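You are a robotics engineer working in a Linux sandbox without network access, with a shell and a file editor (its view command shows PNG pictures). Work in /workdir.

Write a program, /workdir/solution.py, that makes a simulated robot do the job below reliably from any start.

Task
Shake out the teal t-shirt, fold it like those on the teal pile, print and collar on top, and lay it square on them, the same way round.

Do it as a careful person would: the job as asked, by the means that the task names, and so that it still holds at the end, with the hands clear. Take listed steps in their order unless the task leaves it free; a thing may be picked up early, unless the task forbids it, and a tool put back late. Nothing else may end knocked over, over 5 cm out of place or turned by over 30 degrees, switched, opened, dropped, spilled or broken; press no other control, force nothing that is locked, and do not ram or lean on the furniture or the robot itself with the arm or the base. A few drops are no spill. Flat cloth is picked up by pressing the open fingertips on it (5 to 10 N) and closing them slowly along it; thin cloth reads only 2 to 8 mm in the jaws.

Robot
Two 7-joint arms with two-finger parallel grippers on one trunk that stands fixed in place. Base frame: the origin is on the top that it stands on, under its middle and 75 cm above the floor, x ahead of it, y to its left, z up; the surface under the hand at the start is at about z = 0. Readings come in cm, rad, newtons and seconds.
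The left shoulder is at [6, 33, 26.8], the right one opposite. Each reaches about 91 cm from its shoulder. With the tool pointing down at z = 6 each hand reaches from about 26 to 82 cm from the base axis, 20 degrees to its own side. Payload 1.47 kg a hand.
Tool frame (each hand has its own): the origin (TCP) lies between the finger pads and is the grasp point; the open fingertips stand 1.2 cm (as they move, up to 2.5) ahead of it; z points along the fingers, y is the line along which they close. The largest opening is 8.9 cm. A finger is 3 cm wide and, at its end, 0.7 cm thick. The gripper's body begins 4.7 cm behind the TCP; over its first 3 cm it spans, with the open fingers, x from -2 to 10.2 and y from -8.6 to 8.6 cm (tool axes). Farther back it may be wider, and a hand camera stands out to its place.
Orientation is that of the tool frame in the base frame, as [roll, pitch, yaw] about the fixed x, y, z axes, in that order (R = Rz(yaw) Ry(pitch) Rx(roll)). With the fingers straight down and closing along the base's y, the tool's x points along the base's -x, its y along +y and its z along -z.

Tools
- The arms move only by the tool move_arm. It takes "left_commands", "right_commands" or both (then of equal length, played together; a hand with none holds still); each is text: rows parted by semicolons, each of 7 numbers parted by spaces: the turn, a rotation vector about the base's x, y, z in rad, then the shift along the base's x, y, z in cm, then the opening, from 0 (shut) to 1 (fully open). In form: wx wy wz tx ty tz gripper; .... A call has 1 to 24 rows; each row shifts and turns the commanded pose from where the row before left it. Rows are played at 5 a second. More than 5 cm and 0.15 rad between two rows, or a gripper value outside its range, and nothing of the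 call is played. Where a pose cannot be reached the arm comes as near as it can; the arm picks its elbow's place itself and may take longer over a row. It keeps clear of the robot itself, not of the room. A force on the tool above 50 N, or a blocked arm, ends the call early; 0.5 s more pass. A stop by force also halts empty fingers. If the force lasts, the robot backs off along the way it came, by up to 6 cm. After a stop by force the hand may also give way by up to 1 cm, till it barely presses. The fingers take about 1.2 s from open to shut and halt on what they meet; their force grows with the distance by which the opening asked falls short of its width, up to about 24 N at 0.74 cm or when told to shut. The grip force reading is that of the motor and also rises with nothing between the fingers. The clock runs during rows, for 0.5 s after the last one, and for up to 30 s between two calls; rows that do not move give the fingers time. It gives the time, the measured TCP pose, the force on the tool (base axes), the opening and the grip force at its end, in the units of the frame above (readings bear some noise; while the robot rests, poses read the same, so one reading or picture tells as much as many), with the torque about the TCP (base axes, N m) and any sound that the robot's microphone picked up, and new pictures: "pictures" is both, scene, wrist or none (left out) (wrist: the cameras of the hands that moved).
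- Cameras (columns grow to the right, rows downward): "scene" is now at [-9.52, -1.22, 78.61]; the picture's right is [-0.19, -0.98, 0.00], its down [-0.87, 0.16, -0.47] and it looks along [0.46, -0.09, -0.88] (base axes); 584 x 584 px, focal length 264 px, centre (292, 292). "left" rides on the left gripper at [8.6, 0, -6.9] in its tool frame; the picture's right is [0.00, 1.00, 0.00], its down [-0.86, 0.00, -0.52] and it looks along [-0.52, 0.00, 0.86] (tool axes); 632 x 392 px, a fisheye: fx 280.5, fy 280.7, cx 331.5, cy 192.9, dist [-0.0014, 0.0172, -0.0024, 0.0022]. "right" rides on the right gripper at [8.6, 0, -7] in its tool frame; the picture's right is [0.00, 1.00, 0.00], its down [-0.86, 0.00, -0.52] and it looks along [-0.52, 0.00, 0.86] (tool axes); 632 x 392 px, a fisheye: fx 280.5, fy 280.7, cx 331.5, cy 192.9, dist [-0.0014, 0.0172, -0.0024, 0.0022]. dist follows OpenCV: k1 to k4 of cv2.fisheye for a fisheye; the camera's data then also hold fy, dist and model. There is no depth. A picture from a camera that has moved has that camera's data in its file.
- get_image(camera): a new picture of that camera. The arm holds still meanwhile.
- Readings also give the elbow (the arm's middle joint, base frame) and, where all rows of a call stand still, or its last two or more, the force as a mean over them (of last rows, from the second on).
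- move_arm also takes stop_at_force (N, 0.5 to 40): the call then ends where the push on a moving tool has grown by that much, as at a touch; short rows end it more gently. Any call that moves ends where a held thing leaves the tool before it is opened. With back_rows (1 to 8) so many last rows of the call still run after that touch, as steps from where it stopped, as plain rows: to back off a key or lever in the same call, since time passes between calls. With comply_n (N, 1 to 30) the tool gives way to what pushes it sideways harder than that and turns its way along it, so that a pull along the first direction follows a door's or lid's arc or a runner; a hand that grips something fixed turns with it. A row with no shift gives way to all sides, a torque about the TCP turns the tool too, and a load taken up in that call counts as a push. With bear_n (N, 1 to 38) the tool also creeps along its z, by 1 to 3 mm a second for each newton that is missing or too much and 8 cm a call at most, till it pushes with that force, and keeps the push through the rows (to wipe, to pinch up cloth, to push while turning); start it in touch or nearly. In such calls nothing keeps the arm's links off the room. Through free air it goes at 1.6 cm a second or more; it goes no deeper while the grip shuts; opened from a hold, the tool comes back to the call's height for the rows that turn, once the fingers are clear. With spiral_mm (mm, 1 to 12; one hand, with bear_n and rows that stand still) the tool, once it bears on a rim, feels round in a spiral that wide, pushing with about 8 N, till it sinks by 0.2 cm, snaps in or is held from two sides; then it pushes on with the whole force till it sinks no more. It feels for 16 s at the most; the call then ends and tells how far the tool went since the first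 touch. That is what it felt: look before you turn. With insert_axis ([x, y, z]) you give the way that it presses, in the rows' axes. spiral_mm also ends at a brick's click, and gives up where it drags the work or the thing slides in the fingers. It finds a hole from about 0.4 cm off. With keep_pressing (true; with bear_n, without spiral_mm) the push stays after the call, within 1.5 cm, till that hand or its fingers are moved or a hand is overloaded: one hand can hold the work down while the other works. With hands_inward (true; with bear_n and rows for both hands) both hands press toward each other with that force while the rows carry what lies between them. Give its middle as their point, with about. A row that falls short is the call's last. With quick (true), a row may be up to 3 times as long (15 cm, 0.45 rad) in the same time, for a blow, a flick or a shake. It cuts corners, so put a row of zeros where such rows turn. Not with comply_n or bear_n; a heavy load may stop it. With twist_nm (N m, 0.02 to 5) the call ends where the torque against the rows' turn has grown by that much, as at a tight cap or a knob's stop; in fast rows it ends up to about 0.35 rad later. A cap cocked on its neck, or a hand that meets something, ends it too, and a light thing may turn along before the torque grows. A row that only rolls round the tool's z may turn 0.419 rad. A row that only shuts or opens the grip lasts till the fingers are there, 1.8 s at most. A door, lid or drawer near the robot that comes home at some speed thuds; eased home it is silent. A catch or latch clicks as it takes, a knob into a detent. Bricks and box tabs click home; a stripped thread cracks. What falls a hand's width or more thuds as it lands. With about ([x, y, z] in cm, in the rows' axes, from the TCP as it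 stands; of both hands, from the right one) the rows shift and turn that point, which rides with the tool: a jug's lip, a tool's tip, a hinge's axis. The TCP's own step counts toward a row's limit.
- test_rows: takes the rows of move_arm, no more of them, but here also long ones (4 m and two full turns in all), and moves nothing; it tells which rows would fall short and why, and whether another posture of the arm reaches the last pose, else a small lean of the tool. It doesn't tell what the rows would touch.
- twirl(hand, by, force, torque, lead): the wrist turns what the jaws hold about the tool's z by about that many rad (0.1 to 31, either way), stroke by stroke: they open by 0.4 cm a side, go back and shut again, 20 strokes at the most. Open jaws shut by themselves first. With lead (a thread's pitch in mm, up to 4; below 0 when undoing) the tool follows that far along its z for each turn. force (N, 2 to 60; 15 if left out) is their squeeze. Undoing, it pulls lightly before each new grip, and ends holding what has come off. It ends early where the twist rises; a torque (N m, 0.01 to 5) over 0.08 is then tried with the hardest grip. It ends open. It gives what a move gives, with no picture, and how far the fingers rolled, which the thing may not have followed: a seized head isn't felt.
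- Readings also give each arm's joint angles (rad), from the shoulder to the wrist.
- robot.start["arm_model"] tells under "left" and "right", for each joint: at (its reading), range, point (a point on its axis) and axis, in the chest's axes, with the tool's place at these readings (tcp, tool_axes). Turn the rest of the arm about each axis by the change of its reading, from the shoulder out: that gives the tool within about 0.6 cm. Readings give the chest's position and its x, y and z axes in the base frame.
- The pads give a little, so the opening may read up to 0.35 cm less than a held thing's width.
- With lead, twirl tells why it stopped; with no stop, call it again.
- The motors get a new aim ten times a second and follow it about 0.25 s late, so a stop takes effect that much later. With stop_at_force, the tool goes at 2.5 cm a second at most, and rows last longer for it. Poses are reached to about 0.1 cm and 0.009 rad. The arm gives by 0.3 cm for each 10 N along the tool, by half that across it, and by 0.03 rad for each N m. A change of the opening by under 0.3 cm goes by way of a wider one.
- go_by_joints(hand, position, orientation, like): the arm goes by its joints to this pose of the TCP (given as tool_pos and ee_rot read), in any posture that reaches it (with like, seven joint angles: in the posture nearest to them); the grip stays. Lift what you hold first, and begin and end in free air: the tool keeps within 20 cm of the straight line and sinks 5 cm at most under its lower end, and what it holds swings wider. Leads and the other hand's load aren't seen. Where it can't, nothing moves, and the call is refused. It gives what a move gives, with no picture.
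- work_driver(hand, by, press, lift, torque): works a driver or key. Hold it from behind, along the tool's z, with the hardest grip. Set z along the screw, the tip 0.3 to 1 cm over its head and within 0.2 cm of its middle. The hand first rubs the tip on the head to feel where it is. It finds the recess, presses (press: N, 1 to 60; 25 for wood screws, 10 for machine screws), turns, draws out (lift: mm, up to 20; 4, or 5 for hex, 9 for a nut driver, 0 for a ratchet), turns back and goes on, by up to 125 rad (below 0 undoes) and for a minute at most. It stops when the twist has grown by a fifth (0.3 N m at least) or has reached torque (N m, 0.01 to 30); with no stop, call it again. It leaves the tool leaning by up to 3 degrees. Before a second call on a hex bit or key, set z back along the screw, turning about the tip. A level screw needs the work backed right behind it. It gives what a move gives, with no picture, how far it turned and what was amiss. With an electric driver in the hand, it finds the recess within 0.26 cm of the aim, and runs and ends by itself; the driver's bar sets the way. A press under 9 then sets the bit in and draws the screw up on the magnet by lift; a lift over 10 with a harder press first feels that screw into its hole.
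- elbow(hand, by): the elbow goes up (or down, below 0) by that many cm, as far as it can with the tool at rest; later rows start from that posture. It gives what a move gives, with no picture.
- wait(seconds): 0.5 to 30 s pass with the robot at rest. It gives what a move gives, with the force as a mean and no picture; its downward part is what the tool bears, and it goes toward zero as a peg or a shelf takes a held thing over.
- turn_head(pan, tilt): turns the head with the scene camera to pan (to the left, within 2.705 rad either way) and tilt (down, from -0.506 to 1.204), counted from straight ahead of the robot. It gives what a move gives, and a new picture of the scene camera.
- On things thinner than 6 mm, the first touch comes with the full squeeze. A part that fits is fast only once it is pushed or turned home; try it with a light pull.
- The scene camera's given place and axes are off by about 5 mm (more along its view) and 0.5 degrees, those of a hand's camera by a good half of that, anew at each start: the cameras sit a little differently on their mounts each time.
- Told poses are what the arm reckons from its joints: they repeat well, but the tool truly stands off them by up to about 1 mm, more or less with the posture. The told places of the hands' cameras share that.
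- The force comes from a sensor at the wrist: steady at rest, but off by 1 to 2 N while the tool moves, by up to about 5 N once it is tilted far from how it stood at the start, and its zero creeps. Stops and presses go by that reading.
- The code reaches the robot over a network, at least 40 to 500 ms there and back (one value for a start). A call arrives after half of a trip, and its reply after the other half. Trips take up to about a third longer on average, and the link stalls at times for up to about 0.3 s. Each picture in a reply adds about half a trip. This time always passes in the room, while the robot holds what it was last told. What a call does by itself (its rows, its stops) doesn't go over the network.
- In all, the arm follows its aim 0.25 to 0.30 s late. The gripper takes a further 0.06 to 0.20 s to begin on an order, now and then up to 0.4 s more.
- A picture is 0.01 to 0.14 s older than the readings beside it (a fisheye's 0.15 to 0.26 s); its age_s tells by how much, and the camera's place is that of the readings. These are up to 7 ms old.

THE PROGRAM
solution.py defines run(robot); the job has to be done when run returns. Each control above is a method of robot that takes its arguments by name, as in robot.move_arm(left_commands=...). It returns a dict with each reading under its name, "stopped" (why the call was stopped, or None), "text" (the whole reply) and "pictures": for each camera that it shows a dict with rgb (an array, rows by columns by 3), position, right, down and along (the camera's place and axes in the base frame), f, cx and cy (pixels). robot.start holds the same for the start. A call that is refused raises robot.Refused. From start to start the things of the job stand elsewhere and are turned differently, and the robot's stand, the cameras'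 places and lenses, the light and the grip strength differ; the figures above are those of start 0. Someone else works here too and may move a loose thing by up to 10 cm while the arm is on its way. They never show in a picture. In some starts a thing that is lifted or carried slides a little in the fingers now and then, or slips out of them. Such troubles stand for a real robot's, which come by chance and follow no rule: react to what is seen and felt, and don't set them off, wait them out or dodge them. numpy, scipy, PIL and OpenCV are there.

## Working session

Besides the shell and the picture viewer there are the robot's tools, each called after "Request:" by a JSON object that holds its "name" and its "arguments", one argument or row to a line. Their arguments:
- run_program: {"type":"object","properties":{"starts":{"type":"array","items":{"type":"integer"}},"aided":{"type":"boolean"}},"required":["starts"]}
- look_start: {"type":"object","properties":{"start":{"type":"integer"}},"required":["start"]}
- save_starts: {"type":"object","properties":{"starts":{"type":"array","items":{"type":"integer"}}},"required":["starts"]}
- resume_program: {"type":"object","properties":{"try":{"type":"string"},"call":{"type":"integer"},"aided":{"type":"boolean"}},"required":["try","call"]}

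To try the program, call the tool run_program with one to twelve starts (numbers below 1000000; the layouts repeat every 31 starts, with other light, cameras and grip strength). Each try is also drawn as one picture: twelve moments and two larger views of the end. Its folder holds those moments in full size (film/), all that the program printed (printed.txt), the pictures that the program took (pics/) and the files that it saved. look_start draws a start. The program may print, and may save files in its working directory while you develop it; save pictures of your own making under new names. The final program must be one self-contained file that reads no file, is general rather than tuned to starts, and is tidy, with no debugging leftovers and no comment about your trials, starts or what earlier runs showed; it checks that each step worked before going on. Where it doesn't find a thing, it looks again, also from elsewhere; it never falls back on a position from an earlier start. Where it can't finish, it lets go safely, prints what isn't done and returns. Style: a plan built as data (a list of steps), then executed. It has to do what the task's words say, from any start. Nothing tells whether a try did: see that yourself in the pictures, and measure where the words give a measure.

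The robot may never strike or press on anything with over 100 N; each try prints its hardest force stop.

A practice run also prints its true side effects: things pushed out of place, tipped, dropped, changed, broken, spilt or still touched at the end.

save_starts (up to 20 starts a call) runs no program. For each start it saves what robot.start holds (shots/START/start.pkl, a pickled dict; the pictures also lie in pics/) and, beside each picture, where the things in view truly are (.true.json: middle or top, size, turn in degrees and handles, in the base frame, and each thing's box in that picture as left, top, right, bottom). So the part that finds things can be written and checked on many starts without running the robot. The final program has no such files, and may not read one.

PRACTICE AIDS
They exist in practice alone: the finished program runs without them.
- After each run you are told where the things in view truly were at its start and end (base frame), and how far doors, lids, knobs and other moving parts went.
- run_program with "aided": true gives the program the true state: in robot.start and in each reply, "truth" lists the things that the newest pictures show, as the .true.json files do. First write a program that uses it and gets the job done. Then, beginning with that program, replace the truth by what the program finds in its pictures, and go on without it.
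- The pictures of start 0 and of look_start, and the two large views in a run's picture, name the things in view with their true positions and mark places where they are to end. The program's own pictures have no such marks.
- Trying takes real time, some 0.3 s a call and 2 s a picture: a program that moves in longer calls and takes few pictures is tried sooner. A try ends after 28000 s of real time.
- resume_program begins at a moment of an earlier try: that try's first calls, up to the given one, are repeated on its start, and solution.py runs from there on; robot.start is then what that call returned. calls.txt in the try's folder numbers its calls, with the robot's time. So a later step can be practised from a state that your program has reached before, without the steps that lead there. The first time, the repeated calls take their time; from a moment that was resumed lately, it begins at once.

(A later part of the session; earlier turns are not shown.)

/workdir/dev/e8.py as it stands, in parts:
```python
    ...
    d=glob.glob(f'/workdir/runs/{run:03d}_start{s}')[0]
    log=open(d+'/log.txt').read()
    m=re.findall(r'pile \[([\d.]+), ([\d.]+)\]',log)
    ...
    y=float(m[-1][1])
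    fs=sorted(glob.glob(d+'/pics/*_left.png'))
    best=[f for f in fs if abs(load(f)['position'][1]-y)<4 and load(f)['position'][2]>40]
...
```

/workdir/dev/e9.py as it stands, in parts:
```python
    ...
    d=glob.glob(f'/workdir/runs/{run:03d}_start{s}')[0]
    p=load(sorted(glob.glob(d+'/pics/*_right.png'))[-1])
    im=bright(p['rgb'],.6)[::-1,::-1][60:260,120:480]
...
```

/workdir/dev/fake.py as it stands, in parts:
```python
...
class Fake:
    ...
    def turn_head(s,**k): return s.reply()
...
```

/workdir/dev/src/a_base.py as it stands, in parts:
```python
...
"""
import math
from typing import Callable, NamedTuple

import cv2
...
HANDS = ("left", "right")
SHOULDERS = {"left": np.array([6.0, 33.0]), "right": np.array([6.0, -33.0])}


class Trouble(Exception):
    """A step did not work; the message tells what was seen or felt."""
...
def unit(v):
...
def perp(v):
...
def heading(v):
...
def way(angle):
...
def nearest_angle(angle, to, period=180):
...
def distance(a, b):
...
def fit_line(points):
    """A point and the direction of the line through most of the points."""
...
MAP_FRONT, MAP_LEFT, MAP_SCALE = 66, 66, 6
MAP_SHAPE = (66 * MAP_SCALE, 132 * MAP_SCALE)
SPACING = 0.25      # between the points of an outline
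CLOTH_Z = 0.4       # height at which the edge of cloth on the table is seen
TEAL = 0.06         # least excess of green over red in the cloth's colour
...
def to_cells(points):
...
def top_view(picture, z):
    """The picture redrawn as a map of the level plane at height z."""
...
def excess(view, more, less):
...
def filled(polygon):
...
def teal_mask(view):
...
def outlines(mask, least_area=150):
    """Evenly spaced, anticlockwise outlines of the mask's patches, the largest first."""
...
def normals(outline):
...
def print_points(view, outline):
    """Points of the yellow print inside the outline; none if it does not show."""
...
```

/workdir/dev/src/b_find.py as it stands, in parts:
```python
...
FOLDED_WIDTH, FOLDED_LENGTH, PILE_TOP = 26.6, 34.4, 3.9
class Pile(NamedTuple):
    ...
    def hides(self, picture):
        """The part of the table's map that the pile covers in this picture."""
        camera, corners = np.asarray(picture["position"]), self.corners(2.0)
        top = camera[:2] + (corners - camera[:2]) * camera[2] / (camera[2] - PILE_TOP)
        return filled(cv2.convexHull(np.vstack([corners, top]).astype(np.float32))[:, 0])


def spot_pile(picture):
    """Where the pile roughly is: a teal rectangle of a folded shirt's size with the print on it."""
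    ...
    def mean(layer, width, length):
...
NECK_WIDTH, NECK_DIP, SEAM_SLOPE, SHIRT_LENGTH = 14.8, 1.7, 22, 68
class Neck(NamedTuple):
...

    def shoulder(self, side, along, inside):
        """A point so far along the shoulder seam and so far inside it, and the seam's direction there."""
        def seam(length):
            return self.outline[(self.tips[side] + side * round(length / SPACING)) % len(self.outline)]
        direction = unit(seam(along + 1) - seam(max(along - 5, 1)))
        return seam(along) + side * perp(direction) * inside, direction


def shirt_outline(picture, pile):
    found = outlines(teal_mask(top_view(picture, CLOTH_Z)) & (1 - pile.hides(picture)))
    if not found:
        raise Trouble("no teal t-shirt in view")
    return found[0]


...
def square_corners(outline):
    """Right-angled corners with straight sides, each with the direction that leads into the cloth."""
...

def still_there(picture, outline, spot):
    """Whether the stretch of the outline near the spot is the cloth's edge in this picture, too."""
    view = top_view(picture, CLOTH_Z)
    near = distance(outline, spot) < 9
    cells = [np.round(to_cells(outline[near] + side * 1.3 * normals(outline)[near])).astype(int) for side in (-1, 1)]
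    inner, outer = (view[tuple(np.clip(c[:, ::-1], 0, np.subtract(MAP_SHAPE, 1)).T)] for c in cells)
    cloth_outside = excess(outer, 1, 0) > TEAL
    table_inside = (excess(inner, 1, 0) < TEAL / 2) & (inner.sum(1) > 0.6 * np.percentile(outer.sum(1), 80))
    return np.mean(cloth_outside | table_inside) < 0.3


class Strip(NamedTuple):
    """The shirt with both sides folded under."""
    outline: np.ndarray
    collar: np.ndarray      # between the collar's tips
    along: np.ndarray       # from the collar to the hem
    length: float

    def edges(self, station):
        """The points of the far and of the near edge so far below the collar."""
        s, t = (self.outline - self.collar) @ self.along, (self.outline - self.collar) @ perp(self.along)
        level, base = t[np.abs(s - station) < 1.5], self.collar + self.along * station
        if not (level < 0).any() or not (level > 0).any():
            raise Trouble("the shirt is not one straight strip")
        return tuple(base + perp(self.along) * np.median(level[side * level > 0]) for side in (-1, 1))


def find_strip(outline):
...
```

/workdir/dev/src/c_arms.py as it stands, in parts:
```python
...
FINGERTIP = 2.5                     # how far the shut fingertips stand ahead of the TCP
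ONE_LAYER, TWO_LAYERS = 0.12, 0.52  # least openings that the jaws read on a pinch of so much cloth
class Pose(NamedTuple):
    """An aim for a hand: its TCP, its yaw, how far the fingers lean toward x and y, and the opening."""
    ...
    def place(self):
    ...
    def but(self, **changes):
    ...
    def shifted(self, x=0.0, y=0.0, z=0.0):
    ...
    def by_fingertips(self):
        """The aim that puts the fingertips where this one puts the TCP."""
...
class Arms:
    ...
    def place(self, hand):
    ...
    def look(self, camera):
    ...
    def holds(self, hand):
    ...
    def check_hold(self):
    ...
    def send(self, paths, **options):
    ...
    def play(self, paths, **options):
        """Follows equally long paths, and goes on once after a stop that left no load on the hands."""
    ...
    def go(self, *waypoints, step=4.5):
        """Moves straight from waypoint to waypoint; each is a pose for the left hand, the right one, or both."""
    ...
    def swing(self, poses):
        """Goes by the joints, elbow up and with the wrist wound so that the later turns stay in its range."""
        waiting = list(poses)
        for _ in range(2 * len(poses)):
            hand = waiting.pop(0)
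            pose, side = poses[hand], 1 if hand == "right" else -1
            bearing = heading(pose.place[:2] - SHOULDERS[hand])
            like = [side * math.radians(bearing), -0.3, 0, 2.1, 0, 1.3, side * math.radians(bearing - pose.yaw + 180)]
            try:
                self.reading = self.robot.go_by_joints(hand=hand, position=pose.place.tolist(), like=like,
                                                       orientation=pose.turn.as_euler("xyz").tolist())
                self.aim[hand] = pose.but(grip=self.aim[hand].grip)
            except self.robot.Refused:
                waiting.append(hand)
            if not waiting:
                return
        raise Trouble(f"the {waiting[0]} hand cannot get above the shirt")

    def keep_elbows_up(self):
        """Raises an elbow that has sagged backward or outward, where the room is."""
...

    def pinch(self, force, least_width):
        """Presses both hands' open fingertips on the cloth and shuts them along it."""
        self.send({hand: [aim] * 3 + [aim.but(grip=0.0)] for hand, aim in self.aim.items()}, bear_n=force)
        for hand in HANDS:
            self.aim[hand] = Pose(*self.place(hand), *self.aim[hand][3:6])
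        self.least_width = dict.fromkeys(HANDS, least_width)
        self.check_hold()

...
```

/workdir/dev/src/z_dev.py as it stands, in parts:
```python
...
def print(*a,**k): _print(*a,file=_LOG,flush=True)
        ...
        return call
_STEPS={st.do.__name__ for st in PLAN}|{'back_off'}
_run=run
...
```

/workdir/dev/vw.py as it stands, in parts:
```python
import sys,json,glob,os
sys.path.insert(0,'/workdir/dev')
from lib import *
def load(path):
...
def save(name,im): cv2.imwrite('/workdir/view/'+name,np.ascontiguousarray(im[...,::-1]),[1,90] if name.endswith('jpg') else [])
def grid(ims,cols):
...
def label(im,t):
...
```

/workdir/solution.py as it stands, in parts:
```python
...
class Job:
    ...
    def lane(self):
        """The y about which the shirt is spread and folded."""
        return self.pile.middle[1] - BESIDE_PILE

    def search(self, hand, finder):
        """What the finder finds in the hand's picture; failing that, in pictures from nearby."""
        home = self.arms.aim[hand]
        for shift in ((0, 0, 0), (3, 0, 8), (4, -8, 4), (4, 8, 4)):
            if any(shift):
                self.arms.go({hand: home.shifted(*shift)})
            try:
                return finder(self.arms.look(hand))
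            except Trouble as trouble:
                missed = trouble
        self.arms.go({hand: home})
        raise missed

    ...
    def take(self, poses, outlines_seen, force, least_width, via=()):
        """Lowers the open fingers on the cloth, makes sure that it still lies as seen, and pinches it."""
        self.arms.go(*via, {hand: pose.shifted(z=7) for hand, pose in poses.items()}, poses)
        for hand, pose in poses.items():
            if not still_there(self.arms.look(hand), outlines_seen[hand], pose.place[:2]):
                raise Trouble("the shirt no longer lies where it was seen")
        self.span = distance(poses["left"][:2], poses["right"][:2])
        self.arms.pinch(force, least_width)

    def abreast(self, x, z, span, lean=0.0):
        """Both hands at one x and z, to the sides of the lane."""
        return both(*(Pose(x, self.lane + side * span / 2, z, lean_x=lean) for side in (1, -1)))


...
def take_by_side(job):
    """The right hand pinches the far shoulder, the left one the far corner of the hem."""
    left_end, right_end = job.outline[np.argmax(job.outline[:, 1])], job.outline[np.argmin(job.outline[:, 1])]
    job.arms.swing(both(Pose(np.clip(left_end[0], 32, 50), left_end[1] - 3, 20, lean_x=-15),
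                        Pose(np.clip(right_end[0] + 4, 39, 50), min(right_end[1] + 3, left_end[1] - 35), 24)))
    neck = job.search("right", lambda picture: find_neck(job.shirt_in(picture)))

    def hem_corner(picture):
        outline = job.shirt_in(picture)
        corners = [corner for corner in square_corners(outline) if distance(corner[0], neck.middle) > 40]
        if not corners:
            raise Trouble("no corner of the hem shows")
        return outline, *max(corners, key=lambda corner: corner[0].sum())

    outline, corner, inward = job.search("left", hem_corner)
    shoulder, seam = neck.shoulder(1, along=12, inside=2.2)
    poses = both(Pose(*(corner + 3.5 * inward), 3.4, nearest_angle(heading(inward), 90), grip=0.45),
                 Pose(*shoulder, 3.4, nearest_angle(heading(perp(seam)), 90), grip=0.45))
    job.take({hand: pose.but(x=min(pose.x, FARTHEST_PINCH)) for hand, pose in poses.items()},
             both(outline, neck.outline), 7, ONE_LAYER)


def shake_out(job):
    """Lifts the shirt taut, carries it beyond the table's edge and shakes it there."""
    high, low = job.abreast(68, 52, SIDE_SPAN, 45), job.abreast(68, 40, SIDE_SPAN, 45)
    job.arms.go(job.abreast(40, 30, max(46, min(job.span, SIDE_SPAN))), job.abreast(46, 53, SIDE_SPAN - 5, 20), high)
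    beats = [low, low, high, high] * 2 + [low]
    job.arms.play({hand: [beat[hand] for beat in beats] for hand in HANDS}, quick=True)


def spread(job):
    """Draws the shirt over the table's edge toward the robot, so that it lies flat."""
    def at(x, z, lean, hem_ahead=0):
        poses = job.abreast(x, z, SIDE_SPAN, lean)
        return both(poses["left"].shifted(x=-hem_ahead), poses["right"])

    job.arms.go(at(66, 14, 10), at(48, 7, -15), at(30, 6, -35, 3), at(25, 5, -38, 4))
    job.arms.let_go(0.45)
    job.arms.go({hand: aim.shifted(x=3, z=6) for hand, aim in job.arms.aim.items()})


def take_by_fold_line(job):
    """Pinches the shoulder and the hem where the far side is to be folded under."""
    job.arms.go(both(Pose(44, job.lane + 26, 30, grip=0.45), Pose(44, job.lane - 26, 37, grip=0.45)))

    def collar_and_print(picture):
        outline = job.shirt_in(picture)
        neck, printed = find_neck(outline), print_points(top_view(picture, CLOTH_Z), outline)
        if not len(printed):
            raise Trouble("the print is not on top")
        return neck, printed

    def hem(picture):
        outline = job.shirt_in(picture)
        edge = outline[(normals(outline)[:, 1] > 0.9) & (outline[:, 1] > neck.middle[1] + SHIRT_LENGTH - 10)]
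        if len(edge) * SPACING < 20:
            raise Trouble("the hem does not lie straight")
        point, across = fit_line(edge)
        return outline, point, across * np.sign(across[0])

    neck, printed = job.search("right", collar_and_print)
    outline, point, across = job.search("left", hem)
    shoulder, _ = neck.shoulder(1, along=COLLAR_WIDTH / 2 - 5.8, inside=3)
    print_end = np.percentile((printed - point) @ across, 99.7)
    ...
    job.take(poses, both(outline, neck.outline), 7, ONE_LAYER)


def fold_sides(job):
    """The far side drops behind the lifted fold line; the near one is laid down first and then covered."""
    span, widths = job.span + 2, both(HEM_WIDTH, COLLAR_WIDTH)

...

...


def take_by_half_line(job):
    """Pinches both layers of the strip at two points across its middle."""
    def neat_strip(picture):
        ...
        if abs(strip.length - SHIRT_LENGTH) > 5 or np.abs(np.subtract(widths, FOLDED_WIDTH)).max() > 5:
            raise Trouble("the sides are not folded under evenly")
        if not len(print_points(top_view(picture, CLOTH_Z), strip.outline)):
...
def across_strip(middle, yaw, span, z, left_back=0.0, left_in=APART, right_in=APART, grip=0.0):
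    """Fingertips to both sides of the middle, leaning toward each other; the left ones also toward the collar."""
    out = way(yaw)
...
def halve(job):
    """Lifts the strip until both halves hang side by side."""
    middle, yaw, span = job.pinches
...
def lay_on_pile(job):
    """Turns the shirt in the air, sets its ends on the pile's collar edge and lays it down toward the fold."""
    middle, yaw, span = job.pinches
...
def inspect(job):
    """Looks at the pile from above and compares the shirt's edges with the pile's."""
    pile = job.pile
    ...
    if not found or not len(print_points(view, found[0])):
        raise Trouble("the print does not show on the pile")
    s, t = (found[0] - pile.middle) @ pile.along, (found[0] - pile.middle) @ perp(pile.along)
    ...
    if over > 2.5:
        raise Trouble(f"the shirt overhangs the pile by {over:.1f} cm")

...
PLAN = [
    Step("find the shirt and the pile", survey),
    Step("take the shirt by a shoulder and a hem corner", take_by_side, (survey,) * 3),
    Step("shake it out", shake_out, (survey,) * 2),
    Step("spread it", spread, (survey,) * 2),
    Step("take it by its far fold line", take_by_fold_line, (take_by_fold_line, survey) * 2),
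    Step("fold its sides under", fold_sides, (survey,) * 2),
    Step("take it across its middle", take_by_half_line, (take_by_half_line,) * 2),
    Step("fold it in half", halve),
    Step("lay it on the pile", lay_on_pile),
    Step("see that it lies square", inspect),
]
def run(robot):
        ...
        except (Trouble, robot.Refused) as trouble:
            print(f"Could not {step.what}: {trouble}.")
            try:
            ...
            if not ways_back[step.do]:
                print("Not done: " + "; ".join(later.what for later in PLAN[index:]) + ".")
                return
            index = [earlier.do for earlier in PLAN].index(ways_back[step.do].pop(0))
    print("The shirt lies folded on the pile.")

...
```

```bash
cd /workdir/dev; cp -r src src_013; python3 - <<'E'
import re
def sub(f,a,b):
    s=open(f).read(); assert s.count(a)==1,(f,a,s.count(a)); open(f,'w').write(s.replace(a,b))
A,B,C,D=['src/'+n for n in('a_base.py','b_find.py','c_arms.py','d_steps.py')]
sub(A,'MAP_SHAPE = (66 * MAP_SCALE, 132 * MAP_SCALE)','MAP_SHAPE = (66 * MAP_SCALE, 156 * MAP_SCALE)')
sub(B,'''def shirt_outline(picture, pile):
    found = outlines(teal_mask(top_view(picture, CLOTH_Z)) & (1 - pile.hides(picture)))''','''def shirt_outline(picture, pile):
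    found = outlines(teal_mask(top_view(picture, CLOTH_Z)) & (1 - pile.hides(picture)), 80)''')
sub(B,'''def still_there(''','''def find_hem(outline, neck):
    """A point of the straight edge far to the left of the collar, and its direction away from the robot."""
    edge = outline[(normals(outline)[:, 1] > 0.9) & (outline[:, 1] > neck.middle[1] + SHIRT_LENGTH - 10)]
    if len(edge) * SPACING < 20:
        raise Trouble("the hem does not lie straight")
    point, across = fit_line(edge)
    return point, across * np.sign(across[0])


def find_hem_corner(outline, neck):
    """The hem's far corner, or where the hem leaves the table, and the direction that leads into the cloth."""
    corners = [corner for corner in square_corners(outline) if distance(corner[0], neck.middle) > 40]
    if outline[outline[:, 1] > neck.middle[1] + SHIRT_LENGTH - 10, 0].max(initial=0) > TABLE_EDGE - 1:
        point, across = find_hem(outline, neck)
        corners.append((point + across * (TABLE_EDGE - point[0]) / across[0], -unit(across + perp(across))))
    if not corners:
        raise Trouble("no corner of the hem shows")
    return max(corners, key=lambda corner: corner[0].sum())


def find_end(outline, side):
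    """The cloth's outermost point to the left (1) or right (-1), and the direction that leads into the cloth."""
    index = np.argmax(side * outline[:, 1])
    around = np.take(normals(outline), index + np.arange(-16, 17), axis=0, mode="wrap")
    return outline[index], -unit(around.sum(0))


def still_there(''')
sub(A,'''SHOULDERS = {"left": np.array([6.0, 33.0]), "right": np.array([6.0, -33.0])}
''','''SIDE = {"left": 1, "right": -1}
SHOULDERS = {"left": np.array([6.0, 33.0]), "right": np.array([6.0, -33.0])}
TABLE_EDGE = 60
''')
sub(C,'''            pose, side = poses[hand], 1 if hand == "right" else -1
''','''            pose, side = poses[hand], -SIDE[hand]
''')
s=open(C).read(); s=s[:s.index('    def pinch(')]+'''    def pinch(self, hands, force, least_width):
        """Presses the open fingertips on the cloth and shuts them along it."""
        self.send({hand: [self.aim[hand]] * 3 + [self.aim[hand].but(grip=0.0)] for hand in hands}, bear_n=force)
        for hand in hands:
            self.aim[hand] = Pose(*self.place(hand), *self.aim[hand][3:6])
            self.least_width[hand] = least_width
        self.check_hold()

    def let_go(self, grip=0.45, hands=HANDS):
        for hand in hands:
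            self.least_width.pop(hand, None)
        self.go({hand: self.aim[hand].but(grip=max(grip, self.aim[hand].grip)) for hand in hands})


'''
open(C,'w').write(s)
E
cat > src/d_steps.py <<'E'
# ---------------------------------------------------------------- the steps

BESIDE_PILE = 50.8          # from the pile's middle to that of the spread shirt
SIDE_SPAN = 57.4            # between the hands when they hold a shoulder and a hem corner
FARTHEST_PINCH = 57.3       # x up to which both fingertips are on the table
STRIP_X = 40.5              # where the strip's centre line is laid
HEM_WIDTH, COLLAR_WIDTH = 26.4, 25.8    # of the strip; its collar end widens while it hangs
HALF_LINE, HALF_INSET = 36.0, 5.3       # where the strip is pinched: below the collar, and inside its edges
HALF_GRIP, HALF_FORCE = 0.78, 8
SKEW, DRAG, LAST_BACK = 3, 2.5, 25
APART = 10                  # lean that keeps the wrists apart when the hands are close


def both(left, right):
    return {"left": left, "right": right}


def edge_pinch(point, inward, depth):
    """Open fingers so far inside a point of the cloth's edge, closing along that edge."""
    x, y = point + depth * inward
    return Pose(min(x, FARTHEST_PINCH), y, 3.4, nearest_angle(heading(inward), 90), grip=0.45)


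class Job:
    def __init__(self, robot):
        self.robot, self.arms = robot, Arms(robot)
        self.pile = self.outline = self.span = self.pinches = None

    @property
    def lane(self):
        """The y about which the shirt is spread and folded."""
        return self.pile.middle[1] - BESIDE_PILE

    def search(self, hand, finder):
        """What the finder finds in the hand's picture; failing that, in pictures from nearby."""
        home = self.arms.aim[hand]
        for shift in ((0, 0, 0), (3, 0, 8), (4, -8, 4), (4, 8, 4)):
            if any(shift):
                self.arms.go({hand: home.shifted(*shift)})
            try:
                return finder(self.arms.look(hand))
            except Trouble as trouble:
                missed = trouble
        self.arms.go({hand: home})
        raise missed

    def shirt_in(self, picture):
        return shirt_outline(picture, self.pile)

    def take(self, poses, seen=None, force=7, least_width=ONE_LAYER, via=()):
        """Lowers the open fingers on the cloth, makes sure that it still lies as seen, and pinches it."""
        self.arms.go(*via, {hand: pose.shifted(z=7) for hand, pose in poses.items()}, poses)
        for hand, outline in (seen or {}).items():
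            if not still_there(self.arms.look(hand), outline, poses[hand].place[:2]):
                raise Trouble("the shirt no longer lies where it was seen")
        self.span = distance(*(aim[:2] for aim in self.arms.aim.values()))
        self.arms.pinch(poses, force, least_width)

    def abreast(self, x, z, span, lean=0.0, aside=0.0):
        """Both hands at one x and z, to the sides of the lane."""
        return {hand: Pose(x, self.lane + aside + SIDE[hand] * span / 2, z, lean_x=lean) for hand in HANDS}

    def parked(self, hand):
        return Pose(46, self.lane + SIDE[hand] * 52, 34, 100, grip=1)


def survey(job):
    for turn in (None, (0.0, 1.05), (0.4, 0.95), (-0.4, 0.95)):
        if turn:
            job.robot.turn_head(pan=turn[0], tilt=turn[1])
        try:
            picture = job.arms.look("scene")
            job.pile = spot_pile(picture)
            job.outline = job.shirt_in(picture)
            return
        except Trouble as trouble:
            missed = trouble
    raise missed


def take_by_side(job):
    """The right hand pinches the far shoulder, the left one the far corner of the hem."""
    def hem_corner(picture):
        outline = job.shirt_in(picture)
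        return outline, find_hem_corner(outline, neck)

    left_end, right_end = (find_end(job.outline, SIDE[hand])[0] for hand in HANDS)
    job.arms.swing(both(Pose(np.clip(left_end[0], 32, 50), left_end[1] - 3, 20, lean_x=-15),
                        Pose(np.clip(right_end[0] + 4, 39, 50), min(right_end[1] + 3, left_end[1] - 35), 24)))
    neck = job.search("right", lambda picture: find_neck(job.shirt_in(picture)))
    outline, corner = job.search("left", hem_corner)
    job.take(both(edge_pinch(*corner, 4.4), edge_pinch(*neck.shoulder(1, 12), 2.2)), both(outline, neck.outline))


def shake(job, span, aside=0.0):
    """Lifts the shirt taut, carries it beyond the table's edge and shakes it there."""
    high, low = job.abreast(68, 52, span, 45, aside), job.abreast(68, 40, span, 45, aside)
    job.arms.go(job.abreast(40, 30, np.clip(job.span, 46, span), 0, aside), job.abreast(46, 53, span - 5, 20, aside), high)
    beats = [low, low, high, high] * 2 + [low]
    job.arms.play({hand: [beat[hand] for beat in beats] for hand in HANDS}, quick=True)


def shake_out(job):
    shake(job, SIDE_SPAN)


def spread(job):
    """Draws the shirt over the table's edge toward the robot, so that it lies flat."""
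    def at(x, z, lean, hem_ahead=0):
        poses = job.abreast(x, z, SIDE_SPAN, lean)
        return both(poses["left"].shifted(x=-hem_ahead), poses["right"])

    job.arms.go(at(66, 14, 10), at(48, 7, -15), at(30, 6, -35, 2.5), at(25, 5, -38, 3.4))
    job.arms.let_go()
    job.arms.go({hand: aim.shifted(x=3, z=6) for hand, aim in job.arms.aim.items()})


def take_by_fold_line(job):
    """Pinches the shoulder and the hem where the far side is to be folded under."""
    def collar_and_print(picture):
        outline = job.shirt_in(picture)
        neck, printed = find_neck(outline), print_points(top_view(picture, CLOTH_Z), outline)
        if not len(printed):
            raise Trouble("the print is not on top")
        return neck, printed

    def hem(picture):
        outline = job.shirt_in(picture)
        return outline, *find_hem(outline, neck)

    job.arms.go(both(Pose(44, job.lane + 26, 30, grip=0.45), Pose(44, job.lane - 26, 37, grip=0.45)))
    neck, printed = job.search("right", collar_and_print)
    outline, point, across = job.search("left", hem)
    print_end = np.percentile((printed - point) @ across, 99.7)
    on_hem = point + across * (print_end + HEM_WIDTH / 2 - 8.6)
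    poses = both(edge_pinch(on_hem, -perp(across), 2.7), edge_pinch(*neck.shoulder(1, COLLAR_WIDTH / 2 - 5.8), 3))
    job.take({hand: pose.but(yaw=90) for hand, pose in poses.items()}, both(outline, neck.outline))


def fold_sides(job):
    """The far side drops behind the lifted fold line; the near one is laid down first and then covered."""
    span, widths = job.span + 2, both(HEM_WIDTH, COLLAR_WIDTH)

    def at(x, z, lean, slack=0):
        return job.abreast(x, z, span - slack, lean, aside=-1)

    job.arms.go(at(50, 20, 0, slack=2), at(49.5, 54, 20))
    job.arms.go(at(49.5, 52, 15), {hand: pose.shifted(x=-widths[hand] / 2, z=widths[hand])
                                   for hand, pose in at(STRIP_X + 0.7, 4.7, -28).items()}, step=3)
    job.arms.go({hand: pose.shifted(x=widths[hand] / 2) for hand, pose in at(STRIP_X + 0.9, 4.5, -35).items()}, step=3)
    job.arms.let_go(0.3)
    job.arms.go({hand: aim.shifted(x=3, z=4.5) for hand, aim in job.arms.aim.items()})


def take_by_half_line(job):
    """Pinches both layers of the strip at two points across its middle."""
    def neat_strip(picture):
        strip = find_strip(job.shirt_in(picture))
        widths = [distance(*strip.edges(station)) for station in range(8, 62, 6)]
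        if abs(strip.length - SHIRT_LENGTH) > 5 or np.abs(np.subtract(widths, FOLDED_WIDTH)).max() > 5:
            raise Trouble("the sides are not folded under evenly")
        if not len(print_points(top_view(picture, CLOTH_Z), strip.outline)):
            raise Trouble("the print is not on top")
        return strip

    pile_y = job.pile.middle[1]
    job.arms.go(both(Pose(50, pile_y - 12, 25, 110, grip=1), Pose(52, job.lane - 21, 25, 130, grip=1)),
                both(Pose(45, pile_y, 38, 180, grip=1), Pose(49, job.lane - 1, 36, 185, grip=1)))
    job.pile = job.search("left", measure_pile)
    strip = job.search("right", neat_strip)
    far, near = strip.edges(HALF_LINE)
    job.pinches = ((far + near) / 2, nearest_angle(heading(far - near), 180) + SKEW, distance(far, near) - 2 * HALF_INSET)
    clear_of_pile = {"left": Pose(36, job.lane + 19, 25, 180, APART, grip=HALF_GRIP)}
    job.take(across_strip(*job.pinches, z=1.3, grip=HALF_GRIP), both(strip.outline, strip.outline),
             HALF_FORCE, TWO_LAYERS, via=[clear_of_pile])


def across_strip(middle, yaw, span, z, left_back=0.0, right_in=APART, grip=0.0):
    """Fingertips to both sides of the middle, leaning toward each other; the left ones also toward the collar."""
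    out = way(yaw)
    left = Pose(*(middle + out * span / 2), z, yaw, *(perp(out) * left_back - out * APART), grip)
    right = Pose(*(middle - out * span / 2), z, yaw + 5, *(out * right_in), grip)
    return both(left.by_fingertips(), right.by_fingertips())


def halve(job):
    """Lifts the strip until both halves hang side by side."""
    middle, yaw, span = job.pinches
    job.arms.go(across_strip(middle, yaw, span + 0.5, 14, 18),
                across_strip(np.array([middle[0] - 3, max(middle[1], -12)]), yaw, span + 0.5, 40, 30), step=3.5)
    job.arms.keep_elbows_up()


def lay_on_pile(job):
    """Turns the shirt in the air, sets its ends on the pile's collar edge and lays it down toward the fold."""
    middle, yaw, span = job.pinches
    pile, span = job.pile, span + 0.5
    pile_yaw = heading(pile.along) + 90
    stretch = float(np.clip(2.4 * (pile.fold[1] - span / 2 - 17), APART, 42))   # lean that the right arm's reach needs

    def over_pile(before_fold, height, left_back, spare):
        return across_strip(pile.fold - pile.along * before_fold, pile_yaw, span, PILE_TOP + height, left_back,
                            max(APART, stretch - spare))

    halfway = np.array([35, (middle[1] + pile.fold[1]) / 2 - 3])
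    job.arms.go(across_strip(halfway, (yaw + pile_yaw) / 2, span, 42, 36),
                over_pile(31, 38, 38, 7), over_pile(35, 36.5, 38, 7), step=3)
    job.arms.keep_elbows_up()
    job.arms.go(over_pile(35, 35.5 - DRAG, 38, 7), over_pile(19.5 + DRAG, 19.5, 30, 12),
                over_pile(3.4 + DRAG, 3, LAST_BACK, 0), over_pile(3.0, 2.6, LAST_BACK, 0), step=2.5)
    job.arms.let_go(0.3)
    left, right = job.arms.aim.values()
    job.arms.go(both(left.shifted(x=2, y=1, z=7), right.shifted(x=-1, y=-5, z=6)))


def pat_flat(job):
    """Presses the fold flat, and the place where the sleeves lie inside."""
    pile = job.pile
    job.arms.go({"right": Pose(44, pile.middle[1] - 35, 26, 95, grip=1)})
    for before_fold, height, lean in ((2.5, 1.4, 0), (23, 2.0, -20)):
        for aside in (8.5, -8.5):
            spot = pile.fold - pile.along * before_fold + perp(pile.along) * aside
            pose = Pose(*spot, PILE_TOP + height, 180, lean, grip=0.6).by_fingertips()
            job.arms.go(*({"left": pose.shifted(z=z)} for z in (7, 0, 0, 7)), step=3.5)


def inspect(job):
    """Looks at the pile from above and compares the shirt's edges with the pile's."""
    pile = job.pile
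    job.arms.go({"left": Pose(45, pile.middle[1], 40, 180, grip=1)})
    view = top_view(job.arms.look("left"), PILE_TOP + 1)
    found = outlines(teal_mask(view) & filled(pile.corners(15)))
    if not found or not len(print_points(view, found[0])):
        raise Trouble("the print does not show on the pile")
    s, t = (found[0] - pile.middle) @ pile.along, (found[0] - pile.middle) @ perp(pile.along)
    over = max(np.abs(s).max() - FOLDED_LENGTH / 2 - 1.4, np.abs(t).max() - FOLDED_WIDTH / 2 - 1)
    if over > 2.5:
        raise Trouble(f"the shirt overhangs the pile by {over:.1f} cm")


# ---------------------------------------------------------------- a shirt that has slipped or lies crumpled

def trail(job, hand):
    """Lifts the shirt by one hand and lays it down lengthwise, trailing from that hand's side."""
    arms, other = job.arms, "left" if hand == "right" else "right"
    arms.let_go(hands=[other])
    arms.least_width[hand] = ONE_LAYER
    arms.go({other: arms.aim[other].shifted(y=12 * SIDE[other], z=5)}, {other: job.parked(other)})
    x, y, z = arms.place(hand)
    if hand == "right":
        path = [Pose(43, job.lane + 20, 80, 90, 50, 50), Pose(45, job.lane - 20, 42, 90, 10, 10), Pose(47, job.lane - 60, 5)]
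    else:
        path = [Pose(43, -4, 78, 90, 50, -45), Pose(44, job.lane + 36, 45, 90, 10), Pose(44, job.lane + 24, 7)]
    arms.go(*({hand: pose} for pose in [arms.aim[hand].but(x=np.clip(x, 30, 56), z=max(z, 45), lean_x=20), *path]))
    arms.let_go(hands=[hand])
    arms.go({hand: arms.aim[hand].shifted(z=12)})


def back_off(job):
    """Lays down what still hangs from a hand, lets go and raises the hands."""
    arms = job.arms
    carriers = [hand for hand in HANDS if arms.holds(hand) and arms.place(hand)[2] > 8]
    arms.least_width = {}
    if carriers:
        trail(job, carriers[-1])
    arms.let_go()
    arms.go({hand: aim.but(z=max(aim.z, 14)) for hand, aim in arms.aim.items()})


def take_off_pile(job):
    spot = job.pile.fold - job.pile.along * 25 - perp(job.pile.along) * 8
    job.arms.go({"left": job.parked("left").shifted(y=12)})
    job.take({"right": Pose(*spot, PILE_TOP + 5, 60, grip=0.45)})
    trail(job, "right")


def end_pinch(job, hand, side):
    """Looks closely at the left or right end of the shirt and gives the pinch that takes it."""
    x, y = find_end(job.outline, side)[0]
    job.arms.go({hand: Pose(np.clip(x, 38, 54), y - 3 * side, 24, grip=0.45)})
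    return edge_pinch(*find_end(job.search(hand, job.shirt_in), side), 3.8)


def draw_out(job):
    """Trails the shirt by one end after the other until it lies at its full, diagonal length."""
    for _ in range(4):
        job.arms.go(both(job.parked("left"), Pose(48, job.lane - 16, 40, 180, grip=1)))
        job.outline = job.search("right", job.shirt_in)
        trailed = job.outline[:, 1].min() < job.lane - 54
        if trailed and np.ptp(job.outline[:, 1]) > SHIRT_LENGTH - 2:
            return
        job.take({"right": end_pinch(job, "right", 1 if trailed else -1)})
        trail(job, "right")
    raise Trouble("it does not unfold")


def take_by_ends(job):
    job.take({hand: end_pinch(job, hand, SIDE[hand]) for hand in reversed(HANDS)})


def lay_open(job):
    """Shakes the shirt by its diagonal and lays its hanging side on the table; the left hand keeps hold."""
    span = min(job.span, 72)
    aside = 37 - span / 2
    shake(job, span, aside)
    job.arms.go(job.abreast(50, 56, span, 20, aside), job.abreast(26, 53, span, -20, aside))
    job.arms.go(job.abreast(64, 14, span, 0, aside), step=3)
    job.arms.go({"right": job.arms.aim["right"].but(x=54, z=6)})
    job.arms.let_go(hands=["right"])


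def take_by_shoulder(job):
    """The right hand pinches the shoulder on the side whose hem corner the left hand holds."""
    job.arms.go({"right": job.arms.aim["right"].shifted(z=12)}, {"right": Pose(49, job.lane - 10, 38, 180, grip=1)})
    outline = job.search("right", job.shirt_in)
    corner = job.arms.place("left")[:2] + (job.arms.place("left")[2] - FINGERTIP, 0)    # were it laid flat
    try:
        neck = find_neck(outline)
        shoulder = min((neck.shoulder(side, 12) for side in (-1, 1)), key=lambda found: found[0][0])
        reversed_ends = neck.middle[1] > job.lane + 2
    except Trouble:
        inward = -normals(outline)
        misfit = np.abs(distance(outline + 2.2 * inward, corner) - SIDE_SPAN - 2.5)
        index = np.argmin(np.maximum(misfit, 0.3) * 20 + outline[:, 0])
        shoulder, reversed_ends = (outline[index], inward[index]), False
    job.take({"right": edge_pinch(*shoulder, 2.2)})
    if reversed_ends:
        trail(job, "right")
        raise Trouble("its collar lay to the left")


# ---------------------------------------------------------------- the plan

class Step(NamedTuple):
    what: str
    do: Callable
    again_from: tuple = ()      # the steps to go on from after its first, second, ... failure


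PLAN = [
    Step("find the shirt and the pile", survey),
    Step("take the shirt by a shoulder and a hem corner", take_by_side, (survey, survey, draw_out) * 2),
    Step("shake it out", shake_out, (draw_out,) * 3),
    Step("spread it", spread, (draw_out,) * 3),
    Step("take it by its far fold line", take_by_fold_line, (take_by_fold_line, survey) * 4),
    Step("fold its sides under", fold_sides, (draw_out,) * 3),
    Step("take it across its middle", take_by_half_line, (take_by_half_line, take_by_half_line, draw_out) * 2),
    Step("fold it in half", halve, (draw_out,) * 2),
    Step("lay it on the pile", lay_on_pile, (draw_out,) * 2),
    Step("pat it flat", pat_flat, (inspect,)),
    Step("see that it lies square", inspect, (take_off_pile,)),
]

UNTANGLE = [
    Step("take it off the pile", take_off_pile, (take_off_pile,)),
    Step("draw it out to its length", draw_out, (draw_out,) * 3),
    Step("take it by both ends", take_by_ends, (draw_out,) * 4),
    Step("lay it open", lay_open, (draw_out,) * 3),
    Step("take it by a shoulder again", take_by_shoulder, (draw_out,) * 4),
    *PLAN[2:],
]


def steps_from(first):
    return next(steps[k:] for steps in (PLAN, UNTANGLE) for k, step in enumerate(steps) if step.do is first)


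def run(robot):
    job, to_do = Job(robot), list(PLAN)
    ways_on = {step.do: list(step.again_from) for step in PLAN + UNTANGLE}
    while to_do:
        step = to_do[0]
        try:
            step.do(job)
            to_do.pop(0)
        except (Trouble, robot.Refused) as trouble:
            print(f"Could not {step.what}: {trouble}.")
            for _ in range(2):
                with suppress(Trouble, robot.Refused):
                    back_off(job)
                    break
            if not ways_on[step.do]:
                print("Not done: " + "; ".join(step.what for step in to_do) + ".")
                return
            to_do = steps_from(ways_on[step.do].pop(0))
    print("The shirt lies folded on the pile.")
E
python3 - <<'E'
def sub(f,a,b):
    s=open(f).read(); assert s.count(a)==1,(f,a,s.count(a)); open(f,'w').write(s.replace(a,b))
sub('src/a_base.py','import math\n','import math\nfrom contextlib import suppress\n')
sub('src/b_find.py','''    def shoulder(self, side, along, inside):
        """A point so far along the shoulder seam and so far inside it, and the seam's direction there."""''','''    def shoulder(self, side, along):
        """The point so far along a shoulder seam, and the direction that leads into the cloth."""''')
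sub('src/b_find.py','''        direction = unit(seam(along + 1) - seam(max(along - 5, 1)))
        return seam(along) + side * perp(direction) * inside, direction''','''        return seam(along), side * perp(unit(seam(along + 1) - seam(max(along - 5, 1))))''')
sub('src/z_dev.py',"_STEPS={st.do.__name__ for st in PLAN}|{'back_off'}","_STEPS={st.do.__name__ for st in PLAN+UNTANGLE}|{'back_off'}")
s=open('src/z_dev.py').read()
s+='''_st=still_there
def still_there(picture,outline,spot):
    r=_st(picture,outline,spot)
    if not r: print('still_there False')
    return r
_fn=find_neck
def find_neck(o):
    r=_fn(o); print('neck',r.middle); return r
'''
open('src/z_dev.py','w').write(s)
E
cat > /tmp/st.py <<'E'
import sys,re,glob; sys.path.insert(0,'/workdir/dev')
from vw import load,save,grid,bright,label
src=open('/workdir/dev/src/a_base.py').read()+open('/workdir/dev/src/b_find.py').read().replace('return np.mean(cloth_outside | table_inside) < 0.3','return round(np.mean(cloth_outside),2),round(np.mean(table_inside),2)')
exec(src)
for s in range(12):
    d=f'/workdir/runs/013_start{s}'; log=open(d+'/log.txt').read()
    pile=spot_pile(load(d+'/pics/001_scene'))
    L=[load(f) for f in sorted(glob.glob(d+'/pics/*_left.png'))]; R=[load(f) for f in sorted(glob.glob(d+'/pics/*_right.png'))]
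    out=[]
    def spot(p): return (p['position']+p['along']*13)[:2]
    for a,b in ((L[1],L[2]),(R[1],R[2]))+(((L[3],L[4]),(R[3],R[4]),(R[5],L[6]),(R[5],R[6])) if s!=5 else ()):
        out.append(still_there(b,shirt_outline(a,pile),(b['position']+b['along']*10.4+b['down']*3.8)[:2]))
    print(s,[(float(a),float(b)) for a,b in out])
E
python3 /tmp/st.py
```

```text
0 [(0.09, 0.0), (0.0, 0.0), (0.07, 0.0), (0.0, 0.0), (0.0, 0.0), (0.0, 0.0)]
1 [(0.12, 0.0), (0.0, 0.0), (0.06, 0.0), (0.0, 0.0), (0.07, 0.0), (0.0, 0.0)]
2 [(0.1, 0.0), (0.0, 0.0), (0.02, 0.0), (0.0, 0.0), (0.0, 0.0), (0.0, 0.0)]
3 [(0.11, 0.0), (0.0, 0.0), (0.12, 0.0), (0.0, 0.0), (0.06, 0.0), (0.0, 0.0)]
4 [(0.12, 0.0), (0.0, 0.0), (0.08, 0.0), (0.0, 0.0), (0.03, 0.0), (0.0, 0.0)]
5 [(0.11, 0.0), (0.0, 0.0)]
6 [(0.13, 0.0), (0.0, 0.0), (0.06, 0.0), (0.0, 0.0), (0.14, 0.0), (0.0, 0.0)]
7 [(0.1, 0.0), (0.0, 0.0), (0.07, 0.0), (0.0, 0.0), (0.1, 0.04), (0.0, 0.0)]
8 [(0.11, 0.0), (0.0, 0.0), (0.09, 0.0), (0.0, 0.0), (0.86, 0.03), (0.0, 0.0)]
9 [(0.1, 0.0), (0.0, 0.0), (0.11, 0.0), (0.0, 0.0), (0.9, 0.0), (0.0, 0.0)]
10 [(0.12, 0.0), (0.0, 0.0), (0.04, 0.0), (0.0, 0.0), (0.11, 0.0), (0.0, 0.0)]
11 [(0.1, 0.0), (0.0, 0.0), (0.02, 0.0), (0.0, 0.0), (0.08, 0.0), (0.0, 0.0)]
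```

```bash
cd /workdir/dev; python3 - <<'E'
from vw import *
ims=[]
for s in (8,9,4,6):
    d=f'/workdir/runs/013_start{s}'
    p=load(sorted(glob.glob(d+'/pics/*_left.png'))[6]); print(s,p['position'],p['rgb'][10:60,250:400].mean((0,1)),p['rgb'][200:230,280:380].mean((0,1)))
    ims.append(label(p['rgb'],str(s)))
save('v.jpg',cv2.resize(grid(ims,2),None,fx=.8,fy=.8))
E
```

```text
8 [ 39.92 -20.71  12.35] [52.69 91.21 82.77] [33.42 59.56 54.08]
9 [ 40.31 -21.24  12.31] [58.74 97.67 92.75] [ 64.27 106.53 101.41]
4 [ 38.39 -19.78  12.22] [ 64.71 109.53 101.25] [39.85 69.17 63.96]
6 [ 37.97 -12.08  12.18] [ 73.59 121.74 109.42] [39.83 68.11 61.19]
```

View /workdir/view/v.jpg

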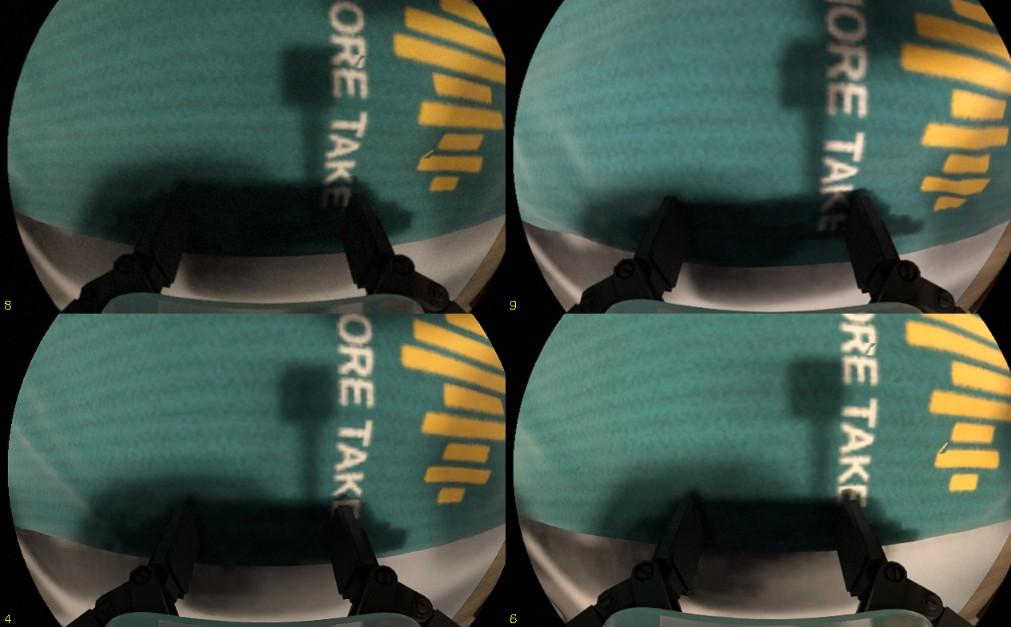

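```bash
cd /workdir/dev; python3 - <<'E'
s=open('src/b_find.py').read()
a=s.index('def still_there('); b=s.index('class Strip(')
s=s[:a]+'''def still_there(picture, outline, spot):
    """Whether the stretch of the outline near the spot is the edge of flat or raised cloth in this picture, too."""
    near = distance(outline, spot) < 9
    cells = [np.round(to_cells(outline[near] + side * 1.3 * normals(outline)[near])).astype(int) for side in (-1, 1)]
    for z in (CLOTH_Z, 1.5, 2.6):
        view = top_view(picture, z)
        inner, outer = (view[tuple(np.clip(c[:, ::-1], 0, np.subtract(MAP_SHAPE, 1)).T)] for c in cells)
        cloth_outside = excess(outer, 1, 0) > TEAL
        table_inside = (excess(inner, 1, 0) < TEAL / 2) & (inner.sum(1) > 0.6 * np.percentile(outer.sum(1), 80))
        if not near.any() or np.mean(cloth_outside | table_inside) < 0.35:
            return True
    return False


'''+s[b:]
open('src/b_find.py','w').write(s)
E
cat > /tmp/st.py <<'E'
import sys,re,glob; sys.path.insert(0,'/workdir/dev')
from vw import load,save,grid,bright,label
exec(open('/workdir/dev/src/a_base.py').read()+open('/workdir/dev/src/b_find.py').read())
for s in (0,6,8,9):
    d=f'/workdir/runs/013_start{s}'; log=open(d+'/log.txt').read()
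    pile=spot_pile(load(d+'/pics/001_scene'))
    L=[load(f) for f in sorted(glob.glob(d+'/pics/*_left.png'))]; R=[load(f) for f in sorted(glob.glob(d+'/pics/*_right.png'))]
    prs=((L[1],L[2]),(R[1],R[2]),(L[3],L[4]),(R[3],R[4]),(R[5],L[6]),(R[5],R[6]))
    O=[shirt_outline(a,pile) for a,b in prs]
    def f(sh): return ''.join('T' if still_there(b,o-sh,(b['position']+b['along']*10.4+b['down']*3.8)[:2]) else '.' for o,(a,b) in zip(O,prs))
    print(s,[(sh,f(np.array(sh))) for sh in ((0,0),(3,0),(-3,0),(0,3),(0,-3),(4,4),(-4,-4))])
E
python3 /tmp/st.py
```

```text
0 [((0, 0), 'TTTTTT'), ((3, 0), 'T.....'), ((-3, 0), 'TTTTT.'), ((0, 3), 'TTTTTT'), ((0, -3), '....TT'), ((4, 4), '......'), ((-4, -4), '......')]
6 [((0, 0), 'TTTTTT'), ((3, 0), 'T..TT.'), ((-3, 0), '.TTT.T'), ((0, 3), 'TTTTTT'), ((0, -3), '..T.TT'), ((4, 4), '......'), ((-4, -4), '..T..T')]Traceback (most recent call last):
  File "/tmp/st.py", line 11, in <module>
    print(s,[(sh,f(np.array(sh))) for sh in ((0,0),(3,0),(-3,0),(0,3),(0,-3),(4,4),(-4,-4))])
                 ~^^^^^^^^^^^^^^
  File "/tmp/st.py", line 10, in f
    def f(sh): return ''.join('T' if still_there(b,o-sh,(b['position']+b['along']*10.4+b['down']*3.8)[:2]) else '.' for o,(a,b) in zip(O,prs))
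                      ~~~~~~~^^^^^^^^^^^^^^^^^^^^^^^^^^^^^^^^^^^^^^^^^^^^^^^^^^^^^^^^^^^^^^^^^^^^^^^^^^^^^^^^^^^^^^^^^^^^^^^^^^^^^^^^^^^^^^^^^
  File "/tmp/st.py", line 10, in <genexpr>
    def f(sh): return ''.join('T' if still_there(b,o-sh,(b['position']+b['along']*10.4+b['down']*3.8)[:2]) else '.' for o,(a,b) in zip(O,prs))
                                     ~~~~~~~~~~~^^^^^^^^^^^^^^^^^^^^^^^^^^^^^^^^^^^^^^^^^^^^^^^^^^^^^^^^^^
  File "<string>", line 316, in still_there
    return _quantile_unchecked(
        a, q, axis, out, overwrite_input, method, keepdims, weights)
    return _ureduce(a,
                    func=_quantile_ureduce_func,
    ...<5 lines>...
                    overwrite_input=overwrite_input,
                    method=method)
    r = func(a, **kwargs)
    result = _quantile(arr,
                       quantiles=q,
    ...<2 lines>...
                       out=out,
                       weights=wgt)
    slices_having_nans = np.isnan(arr[-1, ...])
                                  ~~~^^^^^^^^^
IndexError: index -1 is out of bounds for axis 0 with size 0
```

Request:
{"name": "save_starts", "arguments": {
  "starts": [105,106,107,108,109,110,111,112,113,114,115,116,117,118,119,120,121,122,123,124]
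}}

```text
shots/105: start.pkl, pics/000_scene.true.json, pics/000_right.true.json, pics/000_left.true.json
shots/106: start.pkl, pics/000_scene.true.json, pics/000_right.true.json, pics/000_left.true.json
shots/107: start.pkl, pics/000_scene.true.json, pics/000_right.true.json, pics/000_left.true.json
shots/108: start.pkl, pics/000_scene.true.json, pics/000_right.true.json, pics/000_left.true.json
shots/109: start.pkl, pics/000_scene.true.json, pics/000_right.true.json, pics/000_left.true.json
shots/110: start.pkl, pics/000_scene.true.json, pics/000_right.true.json, pics/000_left.true.json
shots/111: start.pkl, pics/000_scene.true.json, pics/000_right.true.json, pics/000_left.true.json
shots/112: start.pkl, pics/000_scene.true.json, pics/000_right.true.json, pics/000_left.true.json
shots/113: start.pkl, pics/000_scene.true.json, pics/000_right.true.json, pics/000_left.true.json
shots/114: start.pkl, pics/000_scene.true.json, pics/000_right.true.json, pics/000_left.true.json
shots/115: start.pkl, pics/000_scene.true.json, pics/000_right.true.json, pics/000_left.true.json
shots/116: start.pkl, pics/000_scene.true.json, pics/000_right.true.json, pics/000_left.true.json
shots/117: start.pkl, pics/000_scene.true.json, pics/000_right.true.json, pics/000_left.true.json
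shots/118: start.pkl, pics/000_scene.true.json, pics/000_right.true.json, pics/000_left.true.json
shots/119: start.pkl, pics/000_scene.true.json, pics/000_right.true.json, pics/000_left.true.json
shots/120: start.pkl, pics/000_scene.true.json, pics/000_right.true.json, pics/000_left.true.json
shots/121: start.pkl, pics/000_scene.true.json, pics/000_right.true.json, pics/000_left.true.json
shots/122: start.pkl, pics/000_scene.true.json, pics/000_right.true.json, pics/000_left.true.json
shots/123: start.pkl, pics/000_scene.true.json, pics/000_right.true.json, pics/000_left.true.json
shots/124: start.pkl, pics/000_scene.true.json, pics/000_right.true.json, pics/000_left.true.json
```

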